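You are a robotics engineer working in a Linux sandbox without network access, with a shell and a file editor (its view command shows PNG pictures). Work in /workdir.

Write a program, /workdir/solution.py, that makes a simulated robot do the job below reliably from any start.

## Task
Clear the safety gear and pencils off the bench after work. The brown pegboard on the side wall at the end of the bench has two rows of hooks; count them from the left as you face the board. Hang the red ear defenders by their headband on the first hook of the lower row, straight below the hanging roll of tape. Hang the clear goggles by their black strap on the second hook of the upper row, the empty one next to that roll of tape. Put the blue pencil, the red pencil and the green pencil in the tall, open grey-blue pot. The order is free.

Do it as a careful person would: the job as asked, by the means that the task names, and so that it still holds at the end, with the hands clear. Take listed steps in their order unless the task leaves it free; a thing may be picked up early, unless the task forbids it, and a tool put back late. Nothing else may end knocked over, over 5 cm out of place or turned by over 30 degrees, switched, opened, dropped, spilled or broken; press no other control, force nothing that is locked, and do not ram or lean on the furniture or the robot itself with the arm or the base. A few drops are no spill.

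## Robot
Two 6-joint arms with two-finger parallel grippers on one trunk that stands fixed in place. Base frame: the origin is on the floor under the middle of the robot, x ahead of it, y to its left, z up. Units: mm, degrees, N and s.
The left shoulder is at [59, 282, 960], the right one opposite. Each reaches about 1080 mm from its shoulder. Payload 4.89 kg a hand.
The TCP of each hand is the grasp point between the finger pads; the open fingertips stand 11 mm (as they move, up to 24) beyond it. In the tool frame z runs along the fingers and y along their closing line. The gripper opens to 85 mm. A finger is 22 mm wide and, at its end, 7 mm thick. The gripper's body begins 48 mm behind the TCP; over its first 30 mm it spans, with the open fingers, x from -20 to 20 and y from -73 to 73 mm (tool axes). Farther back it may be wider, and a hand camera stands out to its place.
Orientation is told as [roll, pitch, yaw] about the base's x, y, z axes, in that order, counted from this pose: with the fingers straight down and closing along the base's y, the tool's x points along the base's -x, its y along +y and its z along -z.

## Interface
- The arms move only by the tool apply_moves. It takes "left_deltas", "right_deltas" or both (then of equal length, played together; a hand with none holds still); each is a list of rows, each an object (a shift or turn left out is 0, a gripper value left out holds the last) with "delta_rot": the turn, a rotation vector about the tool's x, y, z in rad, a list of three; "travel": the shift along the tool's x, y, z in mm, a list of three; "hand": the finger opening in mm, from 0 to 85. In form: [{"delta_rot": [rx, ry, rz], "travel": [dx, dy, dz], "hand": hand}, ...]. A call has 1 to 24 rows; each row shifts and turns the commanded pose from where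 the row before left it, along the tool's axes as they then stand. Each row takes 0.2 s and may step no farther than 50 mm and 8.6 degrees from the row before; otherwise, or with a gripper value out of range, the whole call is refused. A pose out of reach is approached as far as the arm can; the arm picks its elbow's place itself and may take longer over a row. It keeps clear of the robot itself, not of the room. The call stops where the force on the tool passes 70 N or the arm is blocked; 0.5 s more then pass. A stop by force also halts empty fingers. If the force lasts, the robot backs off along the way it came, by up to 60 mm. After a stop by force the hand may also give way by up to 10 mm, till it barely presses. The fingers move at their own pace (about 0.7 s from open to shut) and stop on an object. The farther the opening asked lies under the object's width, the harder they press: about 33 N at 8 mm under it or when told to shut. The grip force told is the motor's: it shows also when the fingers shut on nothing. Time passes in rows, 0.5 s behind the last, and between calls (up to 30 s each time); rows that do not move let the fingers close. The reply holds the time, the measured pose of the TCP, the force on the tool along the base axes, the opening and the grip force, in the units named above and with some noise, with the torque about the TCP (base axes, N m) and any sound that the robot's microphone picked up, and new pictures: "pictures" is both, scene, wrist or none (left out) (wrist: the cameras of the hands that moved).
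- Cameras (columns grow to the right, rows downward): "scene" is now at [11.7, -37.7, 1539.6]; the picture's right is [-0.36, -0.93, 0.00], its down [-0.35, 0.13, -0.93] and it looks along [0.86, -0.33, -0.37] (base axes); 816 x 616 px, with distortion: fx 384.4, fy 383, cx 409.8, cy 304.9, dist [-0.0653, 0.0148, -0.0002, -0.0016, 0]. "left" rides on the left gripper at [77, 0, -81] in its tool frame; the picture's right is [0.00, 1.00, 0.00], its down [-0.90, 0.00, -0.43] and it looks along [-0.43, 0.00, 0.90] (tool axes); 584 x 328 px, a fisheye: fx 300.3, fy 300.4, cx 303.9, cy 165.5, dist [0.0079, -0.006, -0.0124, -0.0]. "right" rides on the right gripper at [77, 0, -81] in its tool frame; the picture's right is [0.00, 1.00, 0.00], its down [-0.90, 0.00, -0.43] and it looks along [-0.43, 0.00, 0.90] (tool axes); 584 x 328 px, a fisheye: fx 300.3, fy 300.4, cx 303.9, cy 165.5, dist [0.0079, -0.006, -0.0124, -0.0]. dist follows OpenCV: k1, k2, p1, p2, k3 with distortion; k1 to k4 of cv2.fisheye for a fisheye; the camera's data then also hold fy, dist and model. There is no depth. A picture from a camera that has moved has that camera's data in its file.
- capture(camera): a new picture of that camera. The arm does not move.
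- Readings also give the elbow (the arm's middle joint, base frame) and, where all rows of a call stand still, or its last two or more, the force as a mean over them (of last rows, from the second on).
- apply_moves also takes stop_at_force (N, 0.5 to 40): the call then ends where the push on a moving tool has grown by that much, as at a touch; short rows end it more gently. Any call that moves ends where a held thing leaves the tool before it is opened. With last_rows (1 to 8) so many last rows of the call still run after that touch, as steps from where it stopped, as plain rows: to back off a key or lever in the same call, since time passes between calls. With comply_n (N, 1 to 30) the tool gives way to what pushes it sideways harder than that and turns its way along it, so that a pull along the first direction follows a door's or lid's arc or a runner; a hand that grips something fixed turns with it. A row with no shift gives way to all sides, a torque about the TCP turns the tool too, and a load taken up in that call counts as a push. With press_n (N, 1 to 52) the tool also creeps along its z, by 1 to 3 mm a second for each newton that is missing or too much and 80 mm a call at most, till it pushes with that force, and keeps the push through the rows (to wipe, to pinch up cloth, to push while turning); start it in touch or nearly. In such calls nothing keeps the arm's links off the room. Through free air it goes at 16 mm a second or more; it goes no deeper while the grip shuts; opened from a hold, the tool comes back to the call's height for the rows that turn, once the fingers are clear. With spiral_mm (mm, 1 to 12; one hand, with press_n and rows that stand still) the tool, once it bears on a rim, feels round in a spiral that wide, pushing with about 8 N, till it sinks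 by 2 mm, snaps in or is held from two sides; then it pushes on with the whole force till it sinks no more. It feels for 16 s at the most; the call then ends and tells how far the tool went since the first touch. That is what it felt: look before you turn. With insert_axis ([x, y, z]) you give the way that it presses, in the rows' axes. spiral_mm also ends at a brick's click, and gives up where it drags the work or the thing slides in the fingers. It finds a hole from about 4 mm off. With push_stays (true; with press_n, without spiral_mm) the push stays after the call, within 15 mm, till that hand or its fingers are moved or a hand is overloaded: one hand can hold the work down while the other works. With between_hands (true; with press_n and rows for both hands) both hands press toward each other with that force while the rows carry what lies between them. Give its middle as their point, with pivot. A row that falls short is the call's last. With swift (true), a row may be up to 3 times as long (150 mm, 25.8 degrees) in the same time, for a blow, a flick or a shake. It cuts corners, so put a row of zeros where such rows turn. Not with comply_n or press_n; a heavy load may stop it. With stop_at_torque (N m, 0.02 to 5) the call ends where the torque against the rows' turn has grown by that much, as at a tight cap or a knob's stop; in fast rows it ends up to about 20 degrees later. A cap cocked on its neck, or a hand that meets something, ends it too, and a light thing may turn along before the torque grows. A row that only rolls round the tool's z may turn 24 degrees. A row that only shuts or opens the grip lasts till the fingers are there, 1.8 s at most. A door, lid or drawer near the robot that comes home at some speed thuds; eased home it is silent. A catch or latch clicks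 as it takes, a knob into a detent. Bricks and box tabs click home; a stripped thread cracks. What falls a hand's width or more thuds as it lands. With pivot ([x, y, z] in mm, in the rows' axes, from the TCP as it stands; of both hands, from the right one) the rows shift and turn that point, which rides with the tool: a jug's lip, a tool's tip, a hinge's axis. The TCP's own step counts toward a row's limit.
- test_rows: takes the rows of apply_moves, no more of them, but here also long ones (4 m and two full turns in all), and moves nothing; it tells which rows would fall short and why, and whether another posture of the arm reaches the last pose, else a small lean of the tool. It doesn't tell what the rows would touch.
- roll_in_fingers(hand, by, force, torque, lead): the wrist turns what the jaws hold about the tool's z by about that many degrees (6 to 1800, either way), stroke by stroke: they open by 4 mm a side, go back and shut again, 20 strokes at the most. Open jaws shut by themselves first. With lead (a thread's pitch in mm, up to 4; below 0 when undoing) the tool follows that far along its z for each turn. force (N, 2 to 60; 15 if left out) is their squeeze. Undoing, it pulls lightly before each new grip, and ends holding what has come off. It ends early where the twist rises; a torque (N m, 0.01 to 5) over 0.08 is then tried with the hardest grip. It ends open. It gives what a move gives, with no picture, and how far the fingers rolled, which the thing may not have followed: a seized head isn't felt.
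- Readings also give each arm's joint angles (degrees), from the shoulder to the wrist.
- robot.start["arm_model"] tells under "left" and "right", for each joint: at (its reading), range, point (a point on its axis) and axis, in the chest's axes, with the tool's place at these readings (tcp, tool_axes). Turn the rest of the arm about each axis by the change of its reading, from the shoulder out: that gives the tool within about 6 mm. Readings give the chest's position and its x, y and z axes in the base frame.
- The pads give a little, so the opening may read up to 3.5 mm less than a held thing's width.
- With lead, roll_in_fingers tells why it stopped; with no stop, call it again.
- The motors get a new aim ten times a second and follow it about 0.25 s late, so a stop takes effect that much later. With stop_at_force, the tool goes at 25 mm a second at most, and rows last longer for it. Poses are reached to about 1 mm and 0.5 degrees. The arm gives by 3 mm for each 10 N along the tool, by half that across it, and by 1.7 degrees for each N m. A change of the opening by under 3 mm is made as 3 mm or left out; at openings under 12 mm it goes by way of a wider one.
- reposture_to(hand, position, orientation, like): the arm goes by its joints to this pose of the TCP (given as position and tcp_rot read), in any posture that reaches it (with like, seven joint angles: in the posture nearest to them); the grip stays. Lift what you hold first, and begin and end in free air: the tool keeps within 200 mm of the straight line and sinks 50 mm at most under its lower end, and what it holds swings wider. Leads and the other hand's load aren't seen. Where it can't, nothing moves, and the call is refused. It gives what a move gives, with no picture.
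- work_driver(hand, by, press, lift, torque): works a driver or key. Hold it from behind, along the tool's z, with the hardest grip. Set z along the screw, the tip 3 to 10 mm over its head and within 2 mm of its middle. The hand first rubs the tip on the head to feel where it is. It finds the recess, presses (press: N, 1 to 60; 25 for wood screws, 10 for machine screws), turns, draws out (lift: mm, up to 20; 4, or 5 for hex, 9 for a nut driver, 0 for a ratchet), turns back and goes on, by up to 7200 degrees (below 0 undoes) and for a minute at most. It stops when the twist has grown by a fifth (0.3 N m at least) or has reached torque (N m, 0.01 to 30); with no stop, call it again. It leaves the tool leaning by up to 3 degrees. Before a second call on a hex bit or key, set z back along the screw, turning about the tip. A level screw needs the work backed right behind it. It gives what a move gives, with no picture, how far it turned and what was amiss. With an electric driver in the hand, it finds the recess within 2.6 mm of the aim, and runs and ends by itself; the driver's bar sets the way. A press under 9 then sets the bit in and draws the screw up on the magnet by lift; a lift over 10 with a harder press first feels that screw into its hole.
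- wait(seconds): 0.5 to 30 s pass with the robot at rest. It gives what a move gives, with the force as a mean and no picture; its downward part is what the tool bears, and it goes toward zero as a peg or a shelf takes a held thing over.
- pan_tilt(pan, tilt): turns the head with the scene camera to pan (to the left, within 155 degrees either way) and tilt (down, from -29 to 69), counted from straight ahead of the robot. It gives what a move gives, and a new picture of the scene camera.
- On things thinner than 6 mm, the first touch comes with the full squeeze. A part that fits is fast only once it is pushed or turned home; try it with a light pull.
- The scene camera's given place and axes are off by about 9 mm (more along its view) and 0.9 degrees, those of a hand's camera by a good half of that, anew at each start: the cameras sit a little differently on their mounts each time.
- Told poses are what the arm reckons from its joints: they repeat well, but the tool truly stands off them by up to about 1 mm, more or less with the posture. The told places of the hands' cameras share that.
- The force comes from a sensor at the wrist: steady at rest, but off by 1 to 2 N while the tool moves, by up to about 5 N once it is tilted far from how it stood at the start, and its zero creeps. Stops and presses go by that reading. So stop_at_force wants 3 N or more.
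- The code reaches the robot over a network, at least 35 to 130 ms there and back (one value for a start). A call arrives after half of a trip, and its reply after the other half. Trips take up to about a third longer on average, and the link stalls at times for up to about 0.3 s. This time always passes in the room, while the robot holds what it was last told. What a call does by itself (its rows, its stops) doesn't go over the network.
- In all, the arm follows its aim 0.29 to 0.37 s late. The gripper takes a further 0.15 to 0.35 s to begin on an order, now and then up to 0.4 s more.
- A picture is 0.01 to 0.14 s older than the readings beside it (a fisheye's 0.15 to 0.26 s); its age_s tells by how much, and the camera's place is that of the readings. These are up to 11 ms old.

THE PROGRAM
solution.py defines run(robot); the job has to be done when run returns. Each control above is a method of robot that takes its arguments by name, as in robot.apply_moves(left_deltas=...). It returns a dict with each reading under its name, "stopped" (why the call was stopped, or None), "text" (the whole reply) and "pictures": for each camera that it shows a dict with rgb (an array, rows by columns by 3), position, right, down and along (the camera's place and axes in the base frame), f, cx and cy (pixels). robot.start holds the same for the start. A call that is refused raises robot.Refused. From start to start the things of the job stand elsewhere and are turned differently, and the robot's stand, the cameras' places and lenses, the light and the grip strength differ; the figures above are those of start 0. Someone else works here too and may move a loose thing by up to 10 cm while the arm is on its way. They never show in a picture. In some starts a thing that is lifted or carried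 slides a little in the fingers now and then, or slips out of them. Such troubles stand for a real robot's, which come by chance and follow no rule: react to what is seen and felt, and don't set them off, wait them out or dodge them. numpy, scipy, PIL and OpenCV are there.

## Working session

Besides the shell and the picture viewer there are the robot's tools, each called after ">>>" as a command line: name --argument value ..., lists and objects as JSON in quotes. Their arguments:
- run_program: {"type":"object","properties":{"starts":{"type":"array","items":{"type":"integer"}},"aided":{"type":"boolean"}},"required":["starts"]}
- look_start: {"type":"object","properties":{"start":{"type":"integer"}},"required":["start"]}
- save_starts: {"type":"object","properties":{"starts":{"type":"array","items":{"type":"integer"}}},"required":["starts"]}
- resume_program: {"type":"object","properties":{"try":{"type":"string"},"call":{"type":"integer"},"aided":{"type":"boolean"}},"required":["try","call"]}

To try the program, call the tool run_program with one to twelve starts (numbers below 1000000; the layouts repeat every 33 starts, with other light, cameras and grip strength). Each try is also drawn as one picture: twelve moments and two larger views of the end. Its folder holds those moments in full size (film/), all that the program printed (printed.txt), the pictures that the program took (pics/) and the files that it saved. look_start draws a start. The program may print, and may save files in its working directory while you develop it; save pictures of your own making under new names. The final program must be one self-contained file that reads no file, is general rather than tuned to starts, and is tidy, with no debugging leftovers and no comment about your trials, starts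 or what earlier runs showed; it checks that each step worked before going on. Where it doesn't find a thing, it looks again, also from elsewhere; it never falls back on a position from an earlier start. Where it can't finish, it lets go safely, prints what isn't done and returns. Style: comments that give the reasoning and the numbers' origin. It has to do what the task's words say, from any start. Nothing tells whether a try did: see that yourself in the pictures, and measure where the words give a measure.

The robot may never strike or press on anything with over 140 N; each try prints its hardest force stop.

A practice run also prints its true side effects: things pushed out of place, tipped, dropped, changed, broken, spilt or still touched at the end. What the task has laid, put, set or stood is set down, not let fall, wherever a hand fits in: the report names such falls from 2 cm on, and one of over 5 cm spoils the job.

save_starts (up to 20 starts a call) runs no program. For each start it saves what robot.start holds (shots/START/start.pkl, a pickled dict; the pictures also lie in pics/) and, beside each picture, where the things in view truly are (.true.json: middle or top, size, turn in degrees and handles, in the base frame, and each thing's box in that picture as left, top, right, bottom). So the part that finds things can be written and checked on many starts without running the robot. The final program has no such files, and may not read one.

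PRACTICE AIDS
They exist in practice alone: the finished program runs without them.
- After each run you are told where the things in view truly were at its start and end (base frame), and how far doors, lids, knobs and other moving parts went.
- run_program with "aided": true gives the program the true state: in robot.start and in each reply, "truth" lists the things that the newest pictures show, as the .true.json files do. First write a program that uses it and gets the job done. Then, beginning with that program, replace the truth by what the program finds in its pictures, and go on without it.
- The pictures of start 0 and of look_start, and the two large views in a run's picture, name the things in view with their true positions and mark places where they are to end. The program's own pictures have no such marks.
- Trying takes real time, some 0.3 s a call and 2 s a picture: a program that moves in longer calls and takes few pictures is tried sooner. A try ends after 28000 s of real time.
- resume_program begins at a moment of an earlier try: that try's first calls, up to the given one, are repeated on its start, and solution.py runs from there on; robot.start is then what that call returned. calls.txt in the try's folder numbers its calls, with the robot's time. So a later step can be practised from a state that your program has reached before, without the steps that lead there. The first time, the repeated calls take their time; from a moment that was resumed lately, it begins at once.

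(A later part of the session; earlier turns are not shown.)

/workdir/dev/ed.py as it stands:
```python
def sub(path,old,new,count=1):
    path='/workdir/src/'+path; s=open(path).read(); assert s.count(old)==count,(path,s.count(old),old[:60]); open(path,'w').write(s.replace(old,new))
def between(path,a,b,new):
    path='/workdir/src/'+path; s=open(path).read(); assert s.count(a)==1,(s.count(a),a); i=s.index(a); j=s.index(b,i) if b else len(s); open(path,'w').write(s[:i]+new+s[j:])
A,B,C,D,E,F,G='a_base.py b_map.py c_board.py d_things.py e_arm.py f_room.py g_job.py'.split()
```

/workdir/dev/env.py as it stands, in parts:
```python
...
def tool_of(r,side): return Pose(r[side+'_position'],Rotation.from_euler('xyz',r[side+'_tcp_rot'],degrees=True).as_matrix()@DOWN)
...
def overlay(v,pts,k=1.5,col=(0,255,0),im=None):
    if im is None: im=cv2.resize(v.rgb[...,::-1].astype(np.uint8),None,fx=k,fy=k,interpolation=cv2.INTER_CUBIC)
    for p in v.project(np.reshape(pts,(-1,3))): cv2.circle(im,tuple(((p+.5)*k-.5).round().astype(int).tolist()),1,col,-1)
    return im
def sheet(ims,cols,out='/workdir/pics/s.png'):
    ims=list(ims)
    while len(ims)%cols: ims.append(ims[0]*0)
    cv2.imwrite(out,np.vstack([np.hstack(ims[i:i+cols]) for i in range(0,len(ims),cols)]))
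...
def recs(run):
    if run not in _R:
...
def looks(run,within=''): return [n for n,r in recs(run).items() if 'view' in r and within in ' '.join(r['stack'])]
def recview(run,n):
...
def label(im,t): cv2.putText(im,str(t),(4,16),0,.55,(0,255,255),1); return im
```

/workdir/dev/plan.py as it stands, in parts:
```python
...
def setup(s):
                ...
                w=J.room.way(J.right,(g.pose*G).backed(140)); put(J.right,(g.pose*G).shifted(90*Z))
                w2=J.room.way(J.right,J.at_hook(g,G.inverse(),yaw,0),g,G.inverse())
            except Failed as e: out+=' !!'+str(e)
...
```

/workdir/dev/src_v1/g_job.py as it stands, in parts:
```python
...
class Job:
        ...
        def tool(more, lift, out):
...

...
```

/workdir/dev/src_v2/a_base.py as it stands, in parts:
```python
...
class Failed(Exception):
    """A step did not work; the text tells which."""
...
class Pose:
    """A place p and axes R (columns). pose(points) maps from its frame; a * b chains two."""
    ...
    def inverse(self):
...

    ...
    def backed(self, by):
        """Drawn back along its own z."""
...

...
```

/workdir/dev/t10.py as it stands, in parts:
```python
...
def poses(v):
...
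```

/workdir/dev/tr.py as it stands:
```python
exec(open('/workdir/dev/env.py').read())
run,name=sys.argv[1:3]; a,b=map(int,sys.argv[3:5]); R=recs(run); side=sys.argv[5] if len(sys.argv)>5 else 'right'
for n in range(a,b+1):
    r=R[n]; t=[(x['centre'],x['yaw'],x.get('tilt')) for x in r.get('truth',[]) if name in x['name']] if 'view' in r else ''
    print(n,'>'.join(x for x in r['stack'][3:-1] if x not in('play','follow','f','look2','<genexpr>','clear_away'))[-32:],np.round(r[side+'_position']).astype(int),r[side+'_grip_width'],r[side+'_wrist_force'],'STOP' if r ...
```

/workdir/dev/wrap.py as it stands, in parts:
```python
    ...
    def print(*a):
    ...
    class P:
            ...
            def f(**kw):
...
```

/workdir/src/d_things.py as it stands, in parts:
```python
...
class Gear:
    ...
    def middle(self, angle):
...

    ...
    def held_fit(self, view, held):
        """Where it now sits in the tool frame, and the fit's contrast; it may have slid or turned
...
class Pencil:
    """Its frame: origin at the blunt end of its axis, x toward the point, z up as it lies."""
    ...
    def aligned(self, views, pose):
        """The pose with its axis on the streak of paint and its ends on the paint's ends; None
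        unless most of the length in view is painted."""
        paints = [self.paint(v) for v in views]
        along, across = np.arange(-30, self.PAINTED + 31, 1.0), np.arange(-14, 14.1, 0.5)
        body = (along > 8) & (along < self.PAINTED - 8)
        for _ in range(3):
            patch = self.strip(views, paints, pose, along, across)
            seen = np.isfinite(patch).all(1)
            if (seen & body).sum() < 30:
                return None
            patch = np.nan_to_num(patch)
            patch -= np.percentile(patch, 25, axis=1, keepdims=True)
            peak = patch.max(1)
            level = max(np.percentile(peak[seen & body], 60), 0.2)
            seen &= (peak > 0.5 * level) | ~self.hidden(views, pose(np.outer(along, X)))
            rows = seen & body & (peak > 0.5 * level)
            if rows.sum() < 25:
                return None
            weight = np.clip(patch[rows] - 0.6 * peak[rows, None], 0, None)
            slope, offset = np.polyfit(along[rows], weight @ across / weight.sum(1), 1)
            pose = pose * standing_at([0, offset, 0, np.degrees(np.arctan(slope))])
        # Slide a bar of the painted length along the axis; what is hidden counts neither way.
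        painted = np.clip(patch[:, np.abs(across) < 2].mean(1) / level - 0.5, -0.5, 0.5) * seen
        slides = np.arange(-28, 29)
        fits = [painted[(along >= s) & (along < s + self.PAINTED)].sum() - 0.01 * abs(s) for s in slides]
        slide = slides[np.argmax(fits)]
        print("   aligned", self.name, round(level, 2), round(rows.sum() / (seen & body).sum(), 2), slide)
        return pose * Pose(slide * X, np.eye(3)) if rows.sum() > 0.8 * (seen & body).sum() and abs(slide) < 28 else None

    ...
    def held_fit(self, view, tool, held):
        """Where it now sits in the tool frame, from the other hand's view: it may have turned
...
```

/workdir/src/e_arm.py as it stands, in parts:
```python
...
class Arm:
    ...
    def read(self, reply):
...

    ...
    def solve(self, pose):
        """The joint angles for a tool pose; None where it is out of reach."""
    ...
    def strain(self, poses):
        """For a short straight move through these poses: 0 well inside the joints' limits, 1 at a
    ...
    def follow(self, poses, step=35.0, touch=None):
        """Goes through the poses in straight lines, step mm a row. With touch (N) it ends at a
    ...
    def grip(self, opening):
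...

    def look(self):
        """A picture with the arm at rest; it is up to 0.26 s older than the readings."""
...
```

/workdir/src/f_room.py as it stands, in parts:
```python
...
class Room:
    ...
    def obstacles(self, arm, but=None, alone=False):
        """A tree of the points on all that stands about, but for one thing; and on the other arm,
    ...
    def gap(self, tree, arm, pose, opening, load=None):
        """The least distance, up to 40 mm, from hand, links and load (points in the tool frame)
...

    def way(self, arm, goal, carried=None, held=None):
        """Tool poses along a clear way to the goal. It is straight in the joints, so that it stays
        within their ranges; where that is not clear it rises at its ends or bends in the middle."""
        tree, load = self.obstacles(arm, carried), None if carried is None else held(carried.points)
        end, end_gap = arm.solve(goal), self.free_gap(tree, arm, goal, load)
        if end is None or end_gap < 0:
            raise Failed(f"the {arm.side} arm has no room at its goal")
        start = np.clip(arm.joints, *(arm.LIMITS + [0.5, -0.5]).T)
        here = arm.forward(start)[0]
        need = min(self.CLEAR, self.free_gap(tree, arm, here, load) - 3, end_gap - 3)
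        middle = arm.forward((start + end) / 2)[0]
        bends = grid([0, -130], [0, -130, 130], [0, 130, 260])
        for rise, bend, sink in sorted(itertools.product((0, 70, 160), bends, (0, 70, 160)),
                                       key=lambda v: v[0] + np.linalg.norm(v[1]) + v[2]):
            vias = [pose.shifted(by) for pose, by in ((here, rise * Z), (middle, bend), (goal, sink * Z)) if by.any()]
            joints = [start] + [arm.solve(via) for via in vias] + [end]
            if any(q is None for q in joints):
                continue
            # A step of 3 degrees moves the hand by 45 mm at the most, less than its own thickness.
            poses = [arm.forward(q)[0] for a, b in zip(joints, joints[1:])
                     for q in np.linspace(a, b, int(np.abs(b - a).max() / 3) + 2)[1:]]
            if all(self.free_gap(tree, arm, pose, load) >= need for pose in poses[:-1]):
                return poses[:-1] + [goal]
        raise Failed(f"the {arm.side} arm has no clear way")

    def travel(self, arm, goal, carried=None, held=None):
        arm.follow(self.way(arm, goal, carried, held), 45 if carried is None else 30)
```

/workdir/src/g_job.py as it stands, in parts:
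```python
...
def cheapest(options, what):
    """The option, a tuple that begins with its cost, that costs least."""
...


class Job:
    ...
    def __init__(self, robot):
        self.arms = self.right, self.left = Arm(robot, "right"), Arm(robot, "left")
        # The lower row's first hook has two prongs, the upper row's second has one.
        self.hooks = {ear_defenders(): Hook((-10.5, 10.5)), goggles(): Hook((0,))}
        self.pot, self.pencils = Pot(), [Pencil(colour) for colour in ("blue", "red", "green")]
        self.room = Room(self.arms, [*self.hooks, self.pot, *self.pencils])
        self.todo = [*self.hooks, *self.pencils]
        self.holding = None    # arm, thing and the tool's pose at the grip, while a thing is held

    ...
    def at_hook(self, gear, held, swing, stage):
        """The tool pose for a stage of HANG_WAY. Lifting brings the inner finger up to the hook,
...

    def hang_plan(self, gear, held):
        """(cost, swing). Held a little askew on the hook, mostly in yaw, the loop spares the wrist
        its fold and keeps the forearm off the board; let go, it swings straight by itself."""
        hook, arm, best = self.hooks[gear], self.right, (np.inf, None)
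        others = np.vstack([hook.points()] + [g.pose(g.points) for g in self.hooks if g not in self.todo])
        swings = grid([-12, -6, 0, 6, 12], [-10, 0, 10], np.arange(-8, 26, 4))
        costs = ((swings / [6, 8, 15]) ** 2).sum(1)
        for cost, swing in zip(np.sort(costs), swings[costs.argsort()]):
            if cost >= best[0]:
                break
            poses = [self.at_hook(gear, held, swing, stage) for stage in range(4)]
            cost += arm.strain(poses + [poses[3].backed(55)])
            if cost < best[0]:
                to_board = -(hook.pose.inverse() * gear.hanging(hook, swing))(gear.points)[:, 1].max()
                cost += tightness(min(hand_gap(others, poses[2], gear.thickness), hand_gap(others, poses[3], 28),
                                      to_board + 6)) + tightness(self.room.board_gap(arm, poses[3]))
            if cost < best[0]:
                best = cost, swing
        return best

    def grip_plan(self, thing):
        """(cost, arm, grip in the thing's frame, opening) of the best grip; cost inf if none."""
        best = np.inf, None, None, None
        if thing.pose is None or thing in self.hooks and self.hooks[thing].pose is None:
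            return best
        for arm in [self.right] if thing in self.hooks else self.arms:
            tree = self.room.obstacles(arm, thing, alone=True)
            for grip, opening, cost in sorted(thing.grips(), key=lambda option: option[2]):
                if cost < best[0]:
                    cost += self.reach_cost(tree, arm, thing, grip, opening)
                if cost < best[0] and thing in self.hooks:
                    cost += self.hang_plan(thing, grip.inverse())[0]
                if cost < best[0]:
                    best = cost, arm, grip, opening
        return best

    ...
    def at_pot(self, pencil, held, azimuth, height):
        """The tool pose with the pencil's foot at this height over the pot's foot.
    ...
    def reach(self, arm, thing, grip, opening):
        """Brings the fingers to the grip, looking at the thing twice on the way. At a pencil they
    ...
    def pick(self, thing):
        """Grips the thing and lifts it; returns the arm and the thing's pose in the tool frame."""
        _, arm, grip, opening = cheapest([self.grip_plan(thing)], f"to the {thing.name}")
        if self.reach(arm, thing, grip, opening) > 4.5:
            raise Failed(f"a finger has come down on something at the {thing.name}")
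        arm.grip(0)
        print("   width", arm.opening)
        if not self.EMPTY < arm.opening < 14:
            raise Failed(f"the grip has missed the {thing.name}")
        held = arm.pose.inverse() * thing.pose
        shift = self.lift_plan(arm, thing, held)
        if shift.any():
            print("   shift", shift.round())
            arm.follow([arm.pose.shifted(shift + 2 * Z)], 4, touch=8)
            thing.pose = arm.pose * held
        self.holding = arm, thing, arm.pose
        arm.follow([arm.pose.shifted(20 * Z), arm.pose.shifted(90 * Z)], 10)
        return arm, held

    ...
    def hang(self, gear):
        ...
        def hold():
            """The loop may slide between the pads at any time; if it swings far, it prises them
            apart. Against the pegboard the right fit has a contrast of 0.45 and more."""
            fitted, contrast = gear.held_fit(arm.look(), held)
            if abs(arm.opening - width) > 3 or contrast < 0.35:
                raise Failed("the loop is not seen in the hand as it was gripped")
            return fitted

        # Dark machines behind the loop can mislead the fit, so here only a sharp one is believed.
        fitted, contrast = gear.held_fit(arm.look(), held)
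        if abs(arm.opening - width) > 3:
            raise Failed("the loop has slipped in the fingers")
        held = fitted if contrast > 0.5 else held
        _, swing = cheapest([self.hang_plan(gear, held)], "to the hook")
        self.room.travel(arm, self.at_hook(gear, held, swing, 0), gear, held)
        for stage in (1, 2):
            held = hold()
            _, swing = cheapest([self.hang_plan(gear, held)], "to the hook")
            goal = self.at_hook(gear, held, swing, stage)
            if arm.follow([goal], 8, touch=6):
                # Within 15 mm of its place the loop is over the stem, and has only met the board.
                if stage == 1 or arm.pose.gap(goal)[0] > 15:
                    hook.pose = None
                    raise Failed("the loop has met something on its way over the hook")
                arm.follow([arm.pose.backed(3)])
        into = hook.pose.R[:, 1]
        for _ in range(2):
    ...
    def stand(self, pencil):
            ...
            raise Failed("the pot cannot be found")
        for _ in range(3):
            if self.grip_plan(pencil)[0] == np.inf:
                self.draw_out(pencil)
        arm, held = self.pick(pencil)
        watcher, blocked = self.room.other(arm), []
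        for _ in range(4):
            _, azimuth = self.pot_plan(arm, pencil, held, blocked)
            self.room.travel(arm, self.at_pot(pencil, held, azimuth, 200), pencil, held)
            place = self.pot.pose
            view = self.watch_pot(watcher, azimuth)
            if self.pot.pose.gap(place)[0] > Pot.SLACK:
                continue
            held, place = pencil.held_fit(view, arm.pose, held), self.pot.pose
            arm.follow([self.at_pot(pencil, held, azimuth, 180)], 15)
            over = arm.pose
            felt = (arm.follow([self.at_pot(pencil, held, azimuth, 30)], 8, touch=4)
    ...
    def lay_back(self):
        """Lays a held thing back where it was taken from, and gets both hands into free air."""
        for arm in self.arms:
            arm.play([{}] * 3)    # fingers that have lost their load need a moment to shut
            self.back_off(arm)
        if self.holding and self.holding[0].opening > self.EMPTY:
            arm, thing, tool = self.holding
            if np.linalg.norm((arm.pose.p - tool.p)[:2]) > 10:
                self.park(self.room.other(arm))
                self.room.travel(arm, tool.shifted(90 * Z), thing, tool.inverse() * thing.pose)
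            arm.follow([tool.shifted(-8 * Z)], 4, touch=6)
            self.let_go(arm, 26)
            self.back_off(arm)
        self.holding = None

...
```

```bash
cd /workdir; grep -E 'green' runs/017_start57/log.txt | head -24; echo; sed -n '/\[9[0-9]\]/,/\[14[0-9]\]/p' runs/017_start56/log.txt | cut -c1-200; python dev/tr.py 017_start56 ear 100 118; grep -E 'shift|borne|hook ' runs/017_*/log.txt | cut -c1-140
```

```text
[38]    find green pencil 0.29 750.0 239.0 144
[38]    aligned green pencil 0.44 1.0 0
[200]    aligned green pencil 0.72 1.0 3
[202]    aligned green pencil 0.73 1.0 22
[202] green pencil: the green pencil is not where it was
[215]    find green pencil 0.29 751.758780144877 238.11301978360743 144
[215]    aligned green pencil 0.48 1.0 1
[220]    aligned green pencil 0.72 1.0 2
[222]    aligned green pencil 0.74 1.0 22
[222] green pencil: the green pencil is not where it was
[235]    find green pencil 0.29 751.7635131443772 238.23178688879003 144
[235]    aligned green pencil 0.48 1.0 2
[240]    aligned green pencil 0.71 1.0 3
[242]    aligned green pencil 0.73 1.0 19
[242] green pencil: the green pencil is not where it was
[255]    find green pencil 0.29 751.2168778528526 237.9510802527901 144
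[255]    aligned green pencil 0.47 1.0 1
[260]    aligned green pencil 0.71 1.0 2
[262]    aligned green pencil 0.72 1.0 19
[262] green pencil: the green pencil is not where it was
[275]    find green pencil 0.29 750.923960013021 238.01680495213196 144
[275]    aligned green pencil 0.48 1.0 1
[280]    aligned green pencil 0.73 1.0 2
[282]    aligned green pencil 0.73 1.0 21

[93]    hangs goggles 0.8
[97]    refit ear defenders 0.45 [4.7 1.9]
[99]    refit ear defenders 0.43 [1.1 1.5]
[101]    reach ear defenders right [ 0.1 -0.1 -0.7] [-31. -49.  30.] 30
[102]    width 10.9
[104]    held ear defenders 0.4 [13.5 22.3]
[108]    held ear defenders 0.6 [16.  21.4]
[109] ear defenders: the right arm fell short
[115]    stopped: stopped in row 16 (right hand): the force on the tool changed by as much as was asked
[126]    find ear defenders 0.91 0.51 True
[129]    refit ear defenders 0.46 [3.1 0.1]
[131]    refit ear defenders 0.44 [0.4 0. ]
[133]    reach ear defenders right [-0.  -0.1  0.3] [-31. -49.  30.] 30
[134]    width 10.9
[136]    held ear defenders 0.57 [3.9 2. ]
[140]    held ear defenders 0.69 [7.5 8.1]
100 hang>pick>reach [ 643 -321  887] 30.0 [0.6, 0.6, -1.2]  
101 hang>pick>reach [ 643 -322  878] 30.0 [0.6, -0.7, -1.2]  
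102 hang>pick>grip [ 643 -322  879] 10.9 [0.0, -0.1, -1.2]  
103 hang>pick [ 642 -322  968] 11.3 [0.4, -1.0, -2.9]  
104 hang>look [ 642 -322  968] 11.3 [0.4, -1.2, -3.1]  [([701.0, -372.0, 960.0], 87.0, 24)]
105 hang>travel [ 738 -454 1132] 11.3 [0.6, -0.7, -4.2]  
106 hang>travel [ 712 -578 1332] 11.3 [0.9, -0.5, -3.8]  
107 hang>travel [ 617 -636 1458] 11.3 [0.3, -0.4, -4.1]  
108 hang>hold>look [ 617 -636 1458] 11.3 [0.3, -0.8, -4.3]  [([669.0, -629.0, 1400.0], -146.0, 116)]
109 hang [ 621 -671 1456] 11.3 [-1.0, -0.6, -3.3]  
110 recover>lay_back [ 621 -671 1456] 11.3 [-1.3, -0.8, -3.1]  
111 recover>lay_back [ 621 -671 1456] 11.3 [-1.1, -1.1, -3.3]  
112 recover>lay_back>travel [ 714 -585 1292] 10.9 [0.1, -1.3, -3.9]  
113 recover>lay_back>travel [ 722 -457 1112] 10.9 [0.9, -0.9, -3.4]  
114 recover>lay_back>travel [ 643 -322  969] 10.9 [0.1, 0.0, -2.8]  
115 recover>lay_back [ 643 -321  915] 10.9 [0.4, -0.4, -3.4] STOP 
116 recover>lay_back>let_go>grip [ 643 -322  915] 26.5 [0.4, 0.4, -1.4]  
117 recover>lay_back>back_off [ 641 -318 1045] 26.5 [0.4, -0.7, -0.7]  
118 nd_nearby>sweep>views>looks>grip [ 641 -318 1045] 0.0 [0.6, -1.0, -0.6]  
runs/017_start39/log.txt:[55]    hook 0.33 [ 729.6 -825.5 1446.6] 5 [ 728.2 -825.7 1448.2]
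runs/017_start39/log.txt:[65]    hook 0.46 [ 552.3 -828.9 1650.3] 4 [ 551.7 -827.3 1650. ]
runs/017_start39/log.txt:[85]    borne True 0.7 [-6.  0.  4.] [  9.4  -0.1 -31.5]
runs/017_start39/log.txt:[112]    borne True 1.6 [-6.  0.  8.] [-10.5   3.  -31.9]
runs/017_start39/log.txt:[190]    shift [-13.  -8.   0.]
runs/017_start49/log.txt:[55]    hook 0.34 [ 679.6 -827.9 1446.2] 5 [ 678.5 -827.2 1443.6]
runs/017_start49/log.txt:[65]    hook 0.41 [ 501.7 -830.3 1649.7] 4 [ 502.  -828.8 1649.8]
runs/017_start49/log.txt:[86]    borne True 0.9 [ 0.  0. 16.] [  8.4   0.1 -31.5]
runs/017_start49/log.txt:[118]    borne True 0.2 [0. 0. 4.] [  8.6  -0.2 -31.2]
runs/017_start56/log.txt:[55]    hook 0.36 [ 675.8 -826.  1446.7] 5 [ 677.9 -830.6 1448.2]
runs/017_start56/log.txt:[65]    hook 0.49 [ 499.2 -828.4 1650.7] 4 [ 497.5 -829.2 1651.8]
runs/017_start56/log.txt:[86]    borne True 0.5 [0. 0. 0.] [  9.3   1.8 -31.7]
runs/017_start56/log.txt:[146]    borne True 3.9 [ 0.  0. 16.] [  9.6  -1.1 -31.3]
runs/017_start57/log.txt:[55]    hook 0.34 [ 677.1 -826.5 1445.9] 5 [ 678.1 -831.5 1446.5]
runs/017_start57/log.txt:[65]    hook 0.45 [ 500.5 -830.1 1650.2] 4 [ 499.1 -830.  1650.4]
runs/017_start57/log.txt:[103]    borne True 2.2 [-6.  0. 12.] [  8.9  -0.4 -31.5]
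runs/017_start57/log.txt:[132]    borne True 0.4 [0. 0. 0.] [ 10.1  -1.2 -31.6]
runs/017_start61/log.txt:[55]    hook 0.34 [ 677.1 -825.5 1446.7] 5 [ 678.  -826.8 1447.1]
runs/017_start61/log.txt:[65]    hook 0.51 [ 500.1 -828.  1650.2] 4 [ 499.2 -827.3 1650.8]
runs/017_start61/log.txt:[85]    borne True 0.9 [-6.  0. 12.] [  9.3   0.6 -31.2]
runs/017_start61/log.txt:[114]    borne True 1.2 [ 0.  0. -4.] [ 10.5   0.2 -31.8]
runs/017_start61/log.txt:[211]    shift [-13.  -8.   0.]
runs/017_start96/log.txt:[55]    hook 0.33 [ 679.2 -926.4 1446.7] 5 [ 678.8 -926.  1445.6]
runs/017_start96/log.txt:[64]    hook 0.46 [ 501.5 -927.8 1651.1] 4 [ 502.2 -927.8 1651.2]
runs/017_start96/log.txt:[85]    borne True 0.7 [0. 0. 8.] [ 12.1   0.8 -32.4]
runs/017_start96/log.txt:[130]    borne True -0.8 [0. 0. 0.] [ 11.3  -1.2 -31.3]
```

```bash
cd /workdir; python - <<'E'
exec(open('/workdir/dev/env.py').read())
run='017_start57'; R=recs(run); ims=[]
for n in [n for n in looks(run,'reach') if 195<n<245][:4]:
    v=recview(run,n); f=R[n]['fit']; P=Pose(*f['pose']); pts=P(np.outer([0,20,157,175],X))
    im=overlay(v,pts,1.2); 
    if f['after'] is not None: overlay(v,Pose(*f['after'])(np.outer([0,157],X)),1.2,(0,0,255),im)
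    ims.append(label(im,n))
sheet(ims,2)
E
```

```text
(no output)
```

View /workdir/pics/s.png

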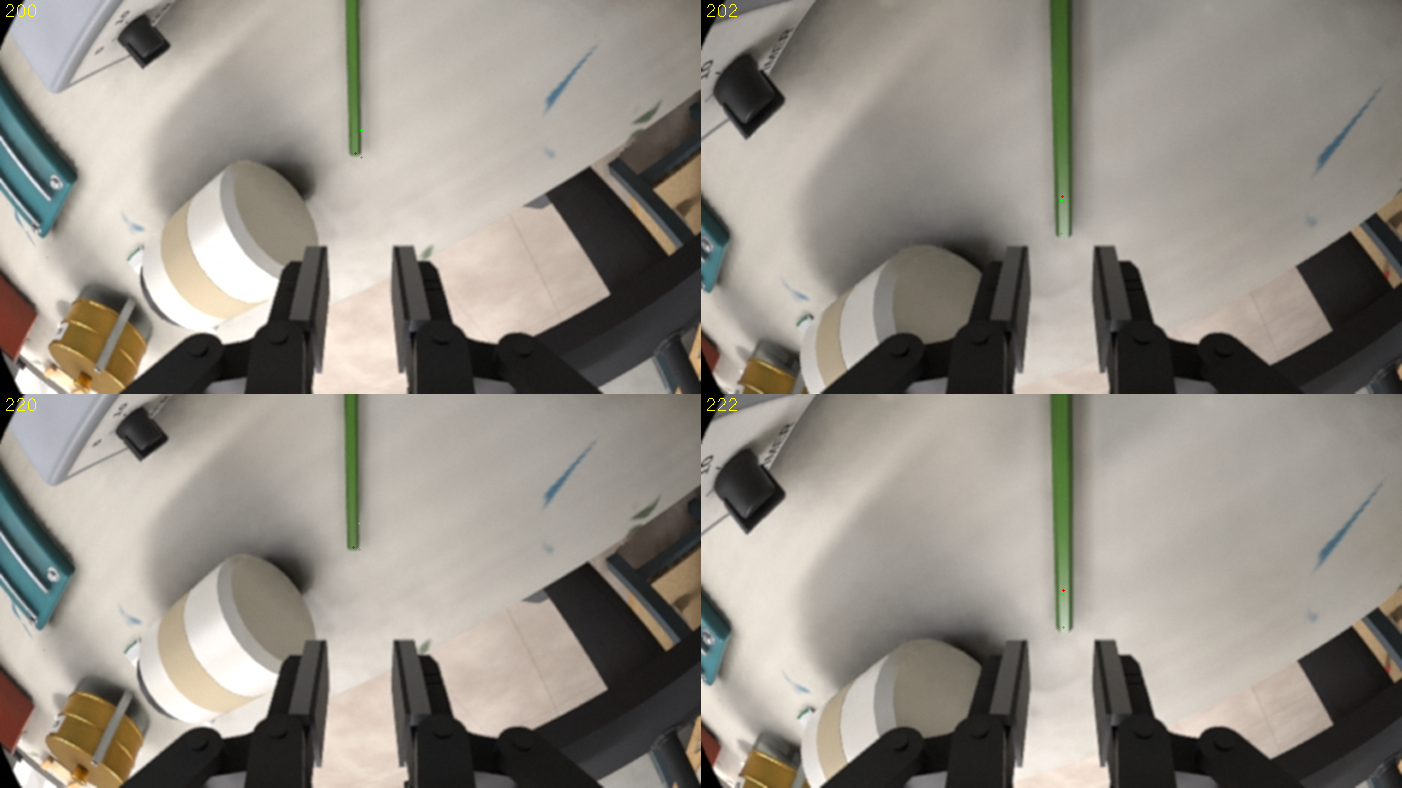

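```bash
cd /workdir; python - <<'E'
exec(open('/workdir/dev/plan.py').read().split("if __name__")[0])
R=recs('017_start56'); 
for n in (108,109): print(R[n]['text'][:900]); print()
rows=R[109]['kw']['right_deltas']; P=tool_of(R[108],'right'); J=setup(56); a=J.right
for r in rows:
    if r: P=P*Pose(r['travel'],cv2.Rodrigues(np.array(r['delta_rot']))[0]); q=a.solve(P); print(P.p.round(),None if q is None else q.round())
print(P.gap(tool_of(R[109],'right')))
E
```

```text
clock: 299.5
left_position: [382.2, 430.4, 1248.7]
left_tcp_rot: [-0.4, 0.3, -0.4]
left_wrist_force: [0.4, 0.5, 0.5]
left_mean force: [0.32, 0.42, 0.39]
left_moment: [-0.09, 0.05, -0.01]
left_grip_width: 0.0
left_finger_force: 29.9
left_joint angles: [-26.6, -23.7, 0.0, 92.4, 68.3, 89.8, -27.0]
left_elbow: [-88.9, 336.9, 1349.1]
right_position: [617.4, -636.4, 1457.8]
right_tcp_rot: [97.5, 66.2, -146.0]
right_wrist_force: [0.3, -0.8, -4.3]
right_mean force: [0.24, -0.66, -4.16]
right_moment: [-0.38, -0.03, -0.02]
right_grip_width: 11.3
right_finger_force: 36.9
right_joint angles: [-17.6, 5.9, 0.0, 89.6, 189.7, 135.1, 153.4]
right_elbow: [103.9, -427.0, 1382.8]
right joints allow a turn about the tool's z of: [20.0, -320.0]
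chest position: [0.1, -0.0, 960.1]
chest axes: [[1.0, 0.0, 0.0], [0.0, 1.0, 0.0], [0.0, 0.0, 1.0]]
head pan, tilt: [-20.0, 24.5]

clock: 302.1
left_position: [382.2, 430.4, 1248.8]
left_tcp_rot: [-0.4, 0.3, -0.4]
left_wrist_force: [0.3, 0.5, 0.6]
left_moment: [-0.09, 0.04, 0.0]
left_grip_width: 0.0
left_finger_force: 30.1
left_joint angles: [-26.6, -23.7, 0.0, 92.4, 68.3, 89.8, -27.0]
left_elbow: [-88.9, 336.9, 1349.1]
right_position: [620.9, -670.8, 1455.9]
right_tcp_rot: [60.4, 69.2, 169.5]
right_wrist_force: [-1.0, -0.6, -3.3]
right_moment: [-0.26, 0.07, 0.17]
right_grip_width: 11.3
right_finger_force: 37.1
right_joint angles: [-18.6, 6.9, 0.0, 80.1, 160.2, 142.8, 175.3]
right_elbow: [110.1, -429.8, 1381.9]
right hand out of reach, approached as far as the arm can: row 8 (row 8: joint 6 at its end (1 is at the shoulder); short by 4.0 mm and 4.0 degrees)
right joints allow a turn about the tool's z of: [0.0, -350.0]
chest position: [0.2, -0.0, 960.1]
chest axes: [[1.0, 0.0, -0.0001], [0.0, 1.0, 0.0], [0.0001, 0.0

[ 618. -641. 1458.] [-17.   6.  88. 186. 137. 156.]
[ 619. -646. 1457.] [-17.   6.  87. 182. 138. 159.]
[ 619. -650. 1457.] [-18.   6.  86. 177. 140. 163.]
[ 620. -655. 1457.] [-18.   6.  84. 173. 141. 166.]
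[ 620. -660. 1457.] [-18.   7.  83. 168. 142. 170.]
[ 621. -665. 1456.] None
[ 621. -669. 1456.] None
[ 622. -674. 1456.] None
[ 622. -679. 1455.] None
[ 623. -683. 1455.] None
[ 624. -688. 1455.] [ -20.    8.   71.  135.  144. -166.]
[ 624. -693. 1455.] [ -20.    9.   69.  129.  143. -162.]
(np.float64(22.10599104431124), np.float64(14.635091729084916))
```

```bash
cd /workdir; python - <<'E'
exec(open('/workdir/dev/ed.py').read())
sub(D,'''        # Slide a bar of the painted length along the axis; what is hidden counts neither way.
        painted = np.clip(patch[:, np.abs(across) < 2].mean(1) / level - 0.5, -0.5, 0.5) * seen
''','''        # Slide a bar of the painted length along the axis; what is hidden counts neither way. Glare
        # may whiten one of its faces, so the best painted one counts.
        painted = np.clip(patch[:, np.abs(across) < 4].max(1) / level - 0.5, -0.5, 0.5) * seen
''')
sub(F,'''    def way(self, arm, goal, carried=None, held=None):
        """Tool poses along a clear way to the goal. It is straight in the joints, so that it stays
        within their ranges; where that is not clear it rises at its ends or bends in the middle."""
        tree, load = self.obstacles(arm, carried), None if carried is None else held(carried.points)
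''','''    def way(self, arm, goal, carried=None, load=None):
        """Tool poses along a clear way to the goal. It is straight in the joints, so that it stays
        within their ranges; where that is not clear it rises at its ends or bends in the middle."""
        tree = self.obstacles(arm, carried)
''')
sub(F,'''    def travel(self, arm, goal, carried=None, held=None):
        arm.follow(self.way(arm, goal, carried, held), 45''','''    def travel(self, arm, goal, carried=None, load=None):
        arm.follow(self.way(arm, goal, carried, load), 45''')
sub(G,'''        # Dark machines behind the loop can mislead the fit, so here only a sharp one is believed.
        fitted, contrast = gear.held_fit(arm.look(), held)
        if abs(arm.opening - width) > 3:
            raise Failed("the loop has slipped in the fingers")
        held = fitted if contrast > 0.5 else held
        _, swing = cheapest([self.hang_plan(gear, held)], "to the hook")
        self.room.travel(arm, self.at_hook(gear, held, swing, 0), gear, held)
        for stage in (1, 2):
            held = hold()
            _, swing = cheapest([self.hang_plan(gear, held)], "to the hook")
''','''        # Dark machines behind the loop can mislead the fit, so over the bench only a sharp one is
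        # believed, and the way is kept clear for both poses.
        fitted, contrast = gear.held_fit(arm.look(), held)
        if abs(arm.opening - width) > 3:
            raise Failed("the loop has slipped in the fingers")
        load = np.vstack([held(gear.points), fitted(gear.points)])
        held = fitted if contrast > 0.5 else held
        _, swing = cheapest([self.hang_plan(gear, held)], "to the hook")
        self.room.travel(arm, self.at_hook(gear, held, swing, 0), gear, load)
        for stage in (1, 2):
            held = hold()
            _, swing = cheapest([self.hang_plan(gear, held, arm.pose)], "to the hook")
''')
sub(G,'''    def hang_plan(self, gear, held):
        """(cost, swing). Held a little askew on the hook, mostly in yaw, the loop spares the wrist
        its fold and keeps the forearm off the board; let go, it swings straight by itself."""''',
'''    def hang_plan(self, gear, held, *start):
        """(cost, swing), from the tool pose start if given. Held a little askew on the hook, mostly
        in yaw, the loop spares the wrist its fold and keeps the forearm off the board; let go, it
        swings straight by itself."""''')
sub(G,'cost += arm.strain(poses + [poses[3].backed(55)])','cost += arm.strain([*start, *poses, poses[3].backed(55)])')
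sub(G,'self.at_pot(pencil, held, azimuth, 200), pencil, held)','self.at_pot(pencil, held, azimuth, 200), pencil, held(pencil.points))')
sub(G,'thing, tool.inverse() * thing.pose)','thing, (tool.inverse() * thing.pose)(thing.points))')
# retries vary the grip
sub(G,'''        self.holding = None    # arm, thing''','''        self.tried = {thing: [] for thing in self.todo}    # the grips that each was reached for with
        self.holding = None    # arm, thing''')
sub(G,'''        """(cost, arm, grip in the thing's frame, opening) of the best grip; cost inf if none."""''',
'''        """(cost, arm, grip in the thing's frame, opening) of the best grip; cost inf if none.
        Each earlier try makes its place dearer, and its lean more so, lest a failure repeat."""''')
sub(G,'''key=lambda option: option[2]):
                if cost < best[0]:''','''key=lambda option: option[2]):
                cost += sum(0.5 + 0.5 * (angle < 4) for apart, angle in map(grip.gap, self.tried[thing]) if apart < 12)
                if cost < best[0]:''')
sub(G,'''        if self.reach(arm, thing, grip, opening) > 4.5:''','''        self.tried[thing].append(grip)
        if self.reach(arm, thing, grip, opening) > 4.5:''')
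E
sed -i 's/yaw,0),g,G.inverse())/yaw,0),g,G.inverse()(g.points))/' dev/plan.py
cat > dev/t35.py <<'E'
# pencil refits of all logged runs against the truth: error along and across at the gripped end
exec(open('/workdir/dev/env.py').read())
import builtins
print0=builtins.print
def print(*a,**k): pass
for run in sys.argv[1:]:
    R=recs(run); fixed=cKDTree(np.load(f'/workdir/runs/{run}/fixed.npy')); out=[]
    for n in looks(run,'reach'):
        f=R[n].get('fit')
        if not f or 'pencil' not in f['name']: continue
        p=Pencil(f['name'].split()[0]); p.others=fixed; P=Pose(*f['pose']); Q=p.aligned([recview(run,n)],P)
        T=[t for t in R[n].get('truth',[]) if 'pencil' in t['name'] and t['centre'][2]<860]
        if Q is None or not T: out.append(f'{n}:none'); continue
        mid=Q(87.5*X); t=min(T,key=lambda t:np.linalg.norm(mid-t['centre'])); d=Q.R.T@(np.array(t['centre'])-mid)
        out.append(f'{n}:{d[0]:.0f},{d[1]:.0f}')
    print0(run,*out,flush=True)
E
python dev/t35.py $(cd runs; ls -d 017_*) & python dev/t35.py $(cd runs; ls -d 015_*); wait
```

```text
015_start35 171:-3,-0 173:-3,1 199:-4,-1 201:-4,-1 228:3,2 230:1,2
017_start39 127:3,-0 129:3,0 155:0,0 157:1,0 184:1,-1 186:2,-0
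017_start49 130:-0,0 132:-0,-1 159:-2,-1 161:-2,-1 185:1,-0 187:1,-1 206:2,1 208:2,2
015_start47 151:-2,-2 153:-1,-1 180:-2,-2 182:-1,-1 205:1,0 207:1,-0 224:-0,-1 226:-0,-1
017_start56 160:0,-0 162:0,-1 182:0,-0 184:0,-1 210:0,1 212:0,-0 239:1,-0 241:1,-0
015_start51 131:-0,-2 133:1,-1 159:3,2 161:2,1 187:-2,2 189:-2,1 208:-3,-1 210:-1,-1 232:-2,-1 234:-0,-1
015_start60 196:4,-0 198:2,0 226:-4,-1 228:-4,-1 252:1,-2 254:none 269:3,-0 271:1,-1
015_start62 196:-3,-1 198:-3,-1 224:-3,-0 226:-3,-1 254:5,0 256:4,1
017_start57 144:0,-0 146:0,1 174:3,1 176:2,1 200:-1,0 202:-3,1 220:-1,0 222:-4,1 240:-2,0 242:-3,1 260:-2,1 262:-3,1 280:-1,0 282:-3,1 318:-1,0 320:-10,1 338:-1,1 340:-7,1 358:-1,0 360:-3,1 378:-2,0 380:-4,1 398:-1,0 400:-2,1
015_start63 309:-4,2 311:-4,2 334:3,2 336:2,1 361:0,1 363:0,2
017_start61 127:0,-0 129:0,-0 157:-2,-1 159:-2,-1 182:-1,-1 184:-0,-0 205:2,2 207:1,2
017_start96 144:-2,-2 146:-2,-1 169:4,1 171:3,0 196:2,-2 198:2,-1 216:5,0 218:3,-0
```

```bash
cd /workdir; python - <<'E'
exec(open('/workdir/dev/ed.py').read())
sub(D,'.max(1) / level - 0.5, -0.5, 0.5) * seen','.max(1) / level - 0.35, -0.35, 0.35) * seen')
sub(D,'''            seen &= (peak > 0.5 * level) | ~self.hidden''','''            seen &= (peak > 0.35 * level) | ~self.hidden''')
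sub(D,'''rows = seen & body & (peak > 0.5 * level)''','''rows = seen & body & (peak > 0.35 * level)''')
E
python dev/t35.py $(cd runs; ls -d 017_*) & python dev/t35.py $(cd runs; ls -d 015_*); wait
```

```text
015_start35 171:-2,-0 173:-3,1 199:-3,-1 201:-4,-1 228:2,2 230:1,2
017_start39 127:2,-0 129:2,0 155:0,0 157:0,0 184:1,-1 186:1,-0
015_start47 151:-1,-2 153:-1,-1 180:-1,-2 182:-1,-1 205:1,0 207:1,-0 224:1,-1 226:-0,-1
017_start49 130:1,0 132:-0,-1 159:-1,-1 161:-2,-1 185:1,-0 187:1,-1 206:2,1 208:1,2
017_start56 160:0,-0 162:0,-1 182:1,-0 184:0,-1 210:0,1 212:0,-0 239:1,-0 241:1,-0
015_start51 131:-0,-2 133:1,-1 159:2,2 161:1,1 187:-2,2 189:-2,1 208:-2,-1 210:-1,-1 232:-1,-1 234:-0,-1
015_start60 196:4,-0 198:2,0 226:-4,-1 228:-4,-1 252:1,-2 254:none 269:3,-0 271:1,-1
015_start62 196:-3,-1 198:-3,-1 224:-2,-0 226:-3,-1 254:4,0 256:4,1
017_start57 144:1,-0 146:0,1 174:2,1 176:2,1 200:-1,0 202:-1,1 220:-1,0 222:-2,1 240:-1,0 242:-1,1 260:-1,1 262:-2,1 280:-1,0 282:-1,1 318:-1,0 320:-1,1 338:-0,1 340:-1,1 358:-1,0 360:-1,1 378:-1,0 380:-2,1 398:-0,0 400:-0,1
015_start63 309:-4,2 311:-4,2 334:3,2 336:2,1 361:0,1 363:0,2
017_start61 127:0,-0 129:0,-0 157:-1,-1 159:-2,-1 182:-0,-1 184:1,-0 205:2,2 207:1,2
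017_start96 144:-2,-2 146:-2,-1 169:4,1 171:3,0 196:2,-2 198:2,-1 216:4,0 218:3,-0
```

```bash
cd /workdir; cat src/*.py dev/wrap.py > solution.py; python -c "import ast;ast.parse(open('solution.py').read())"
```

```text
(no output)
```

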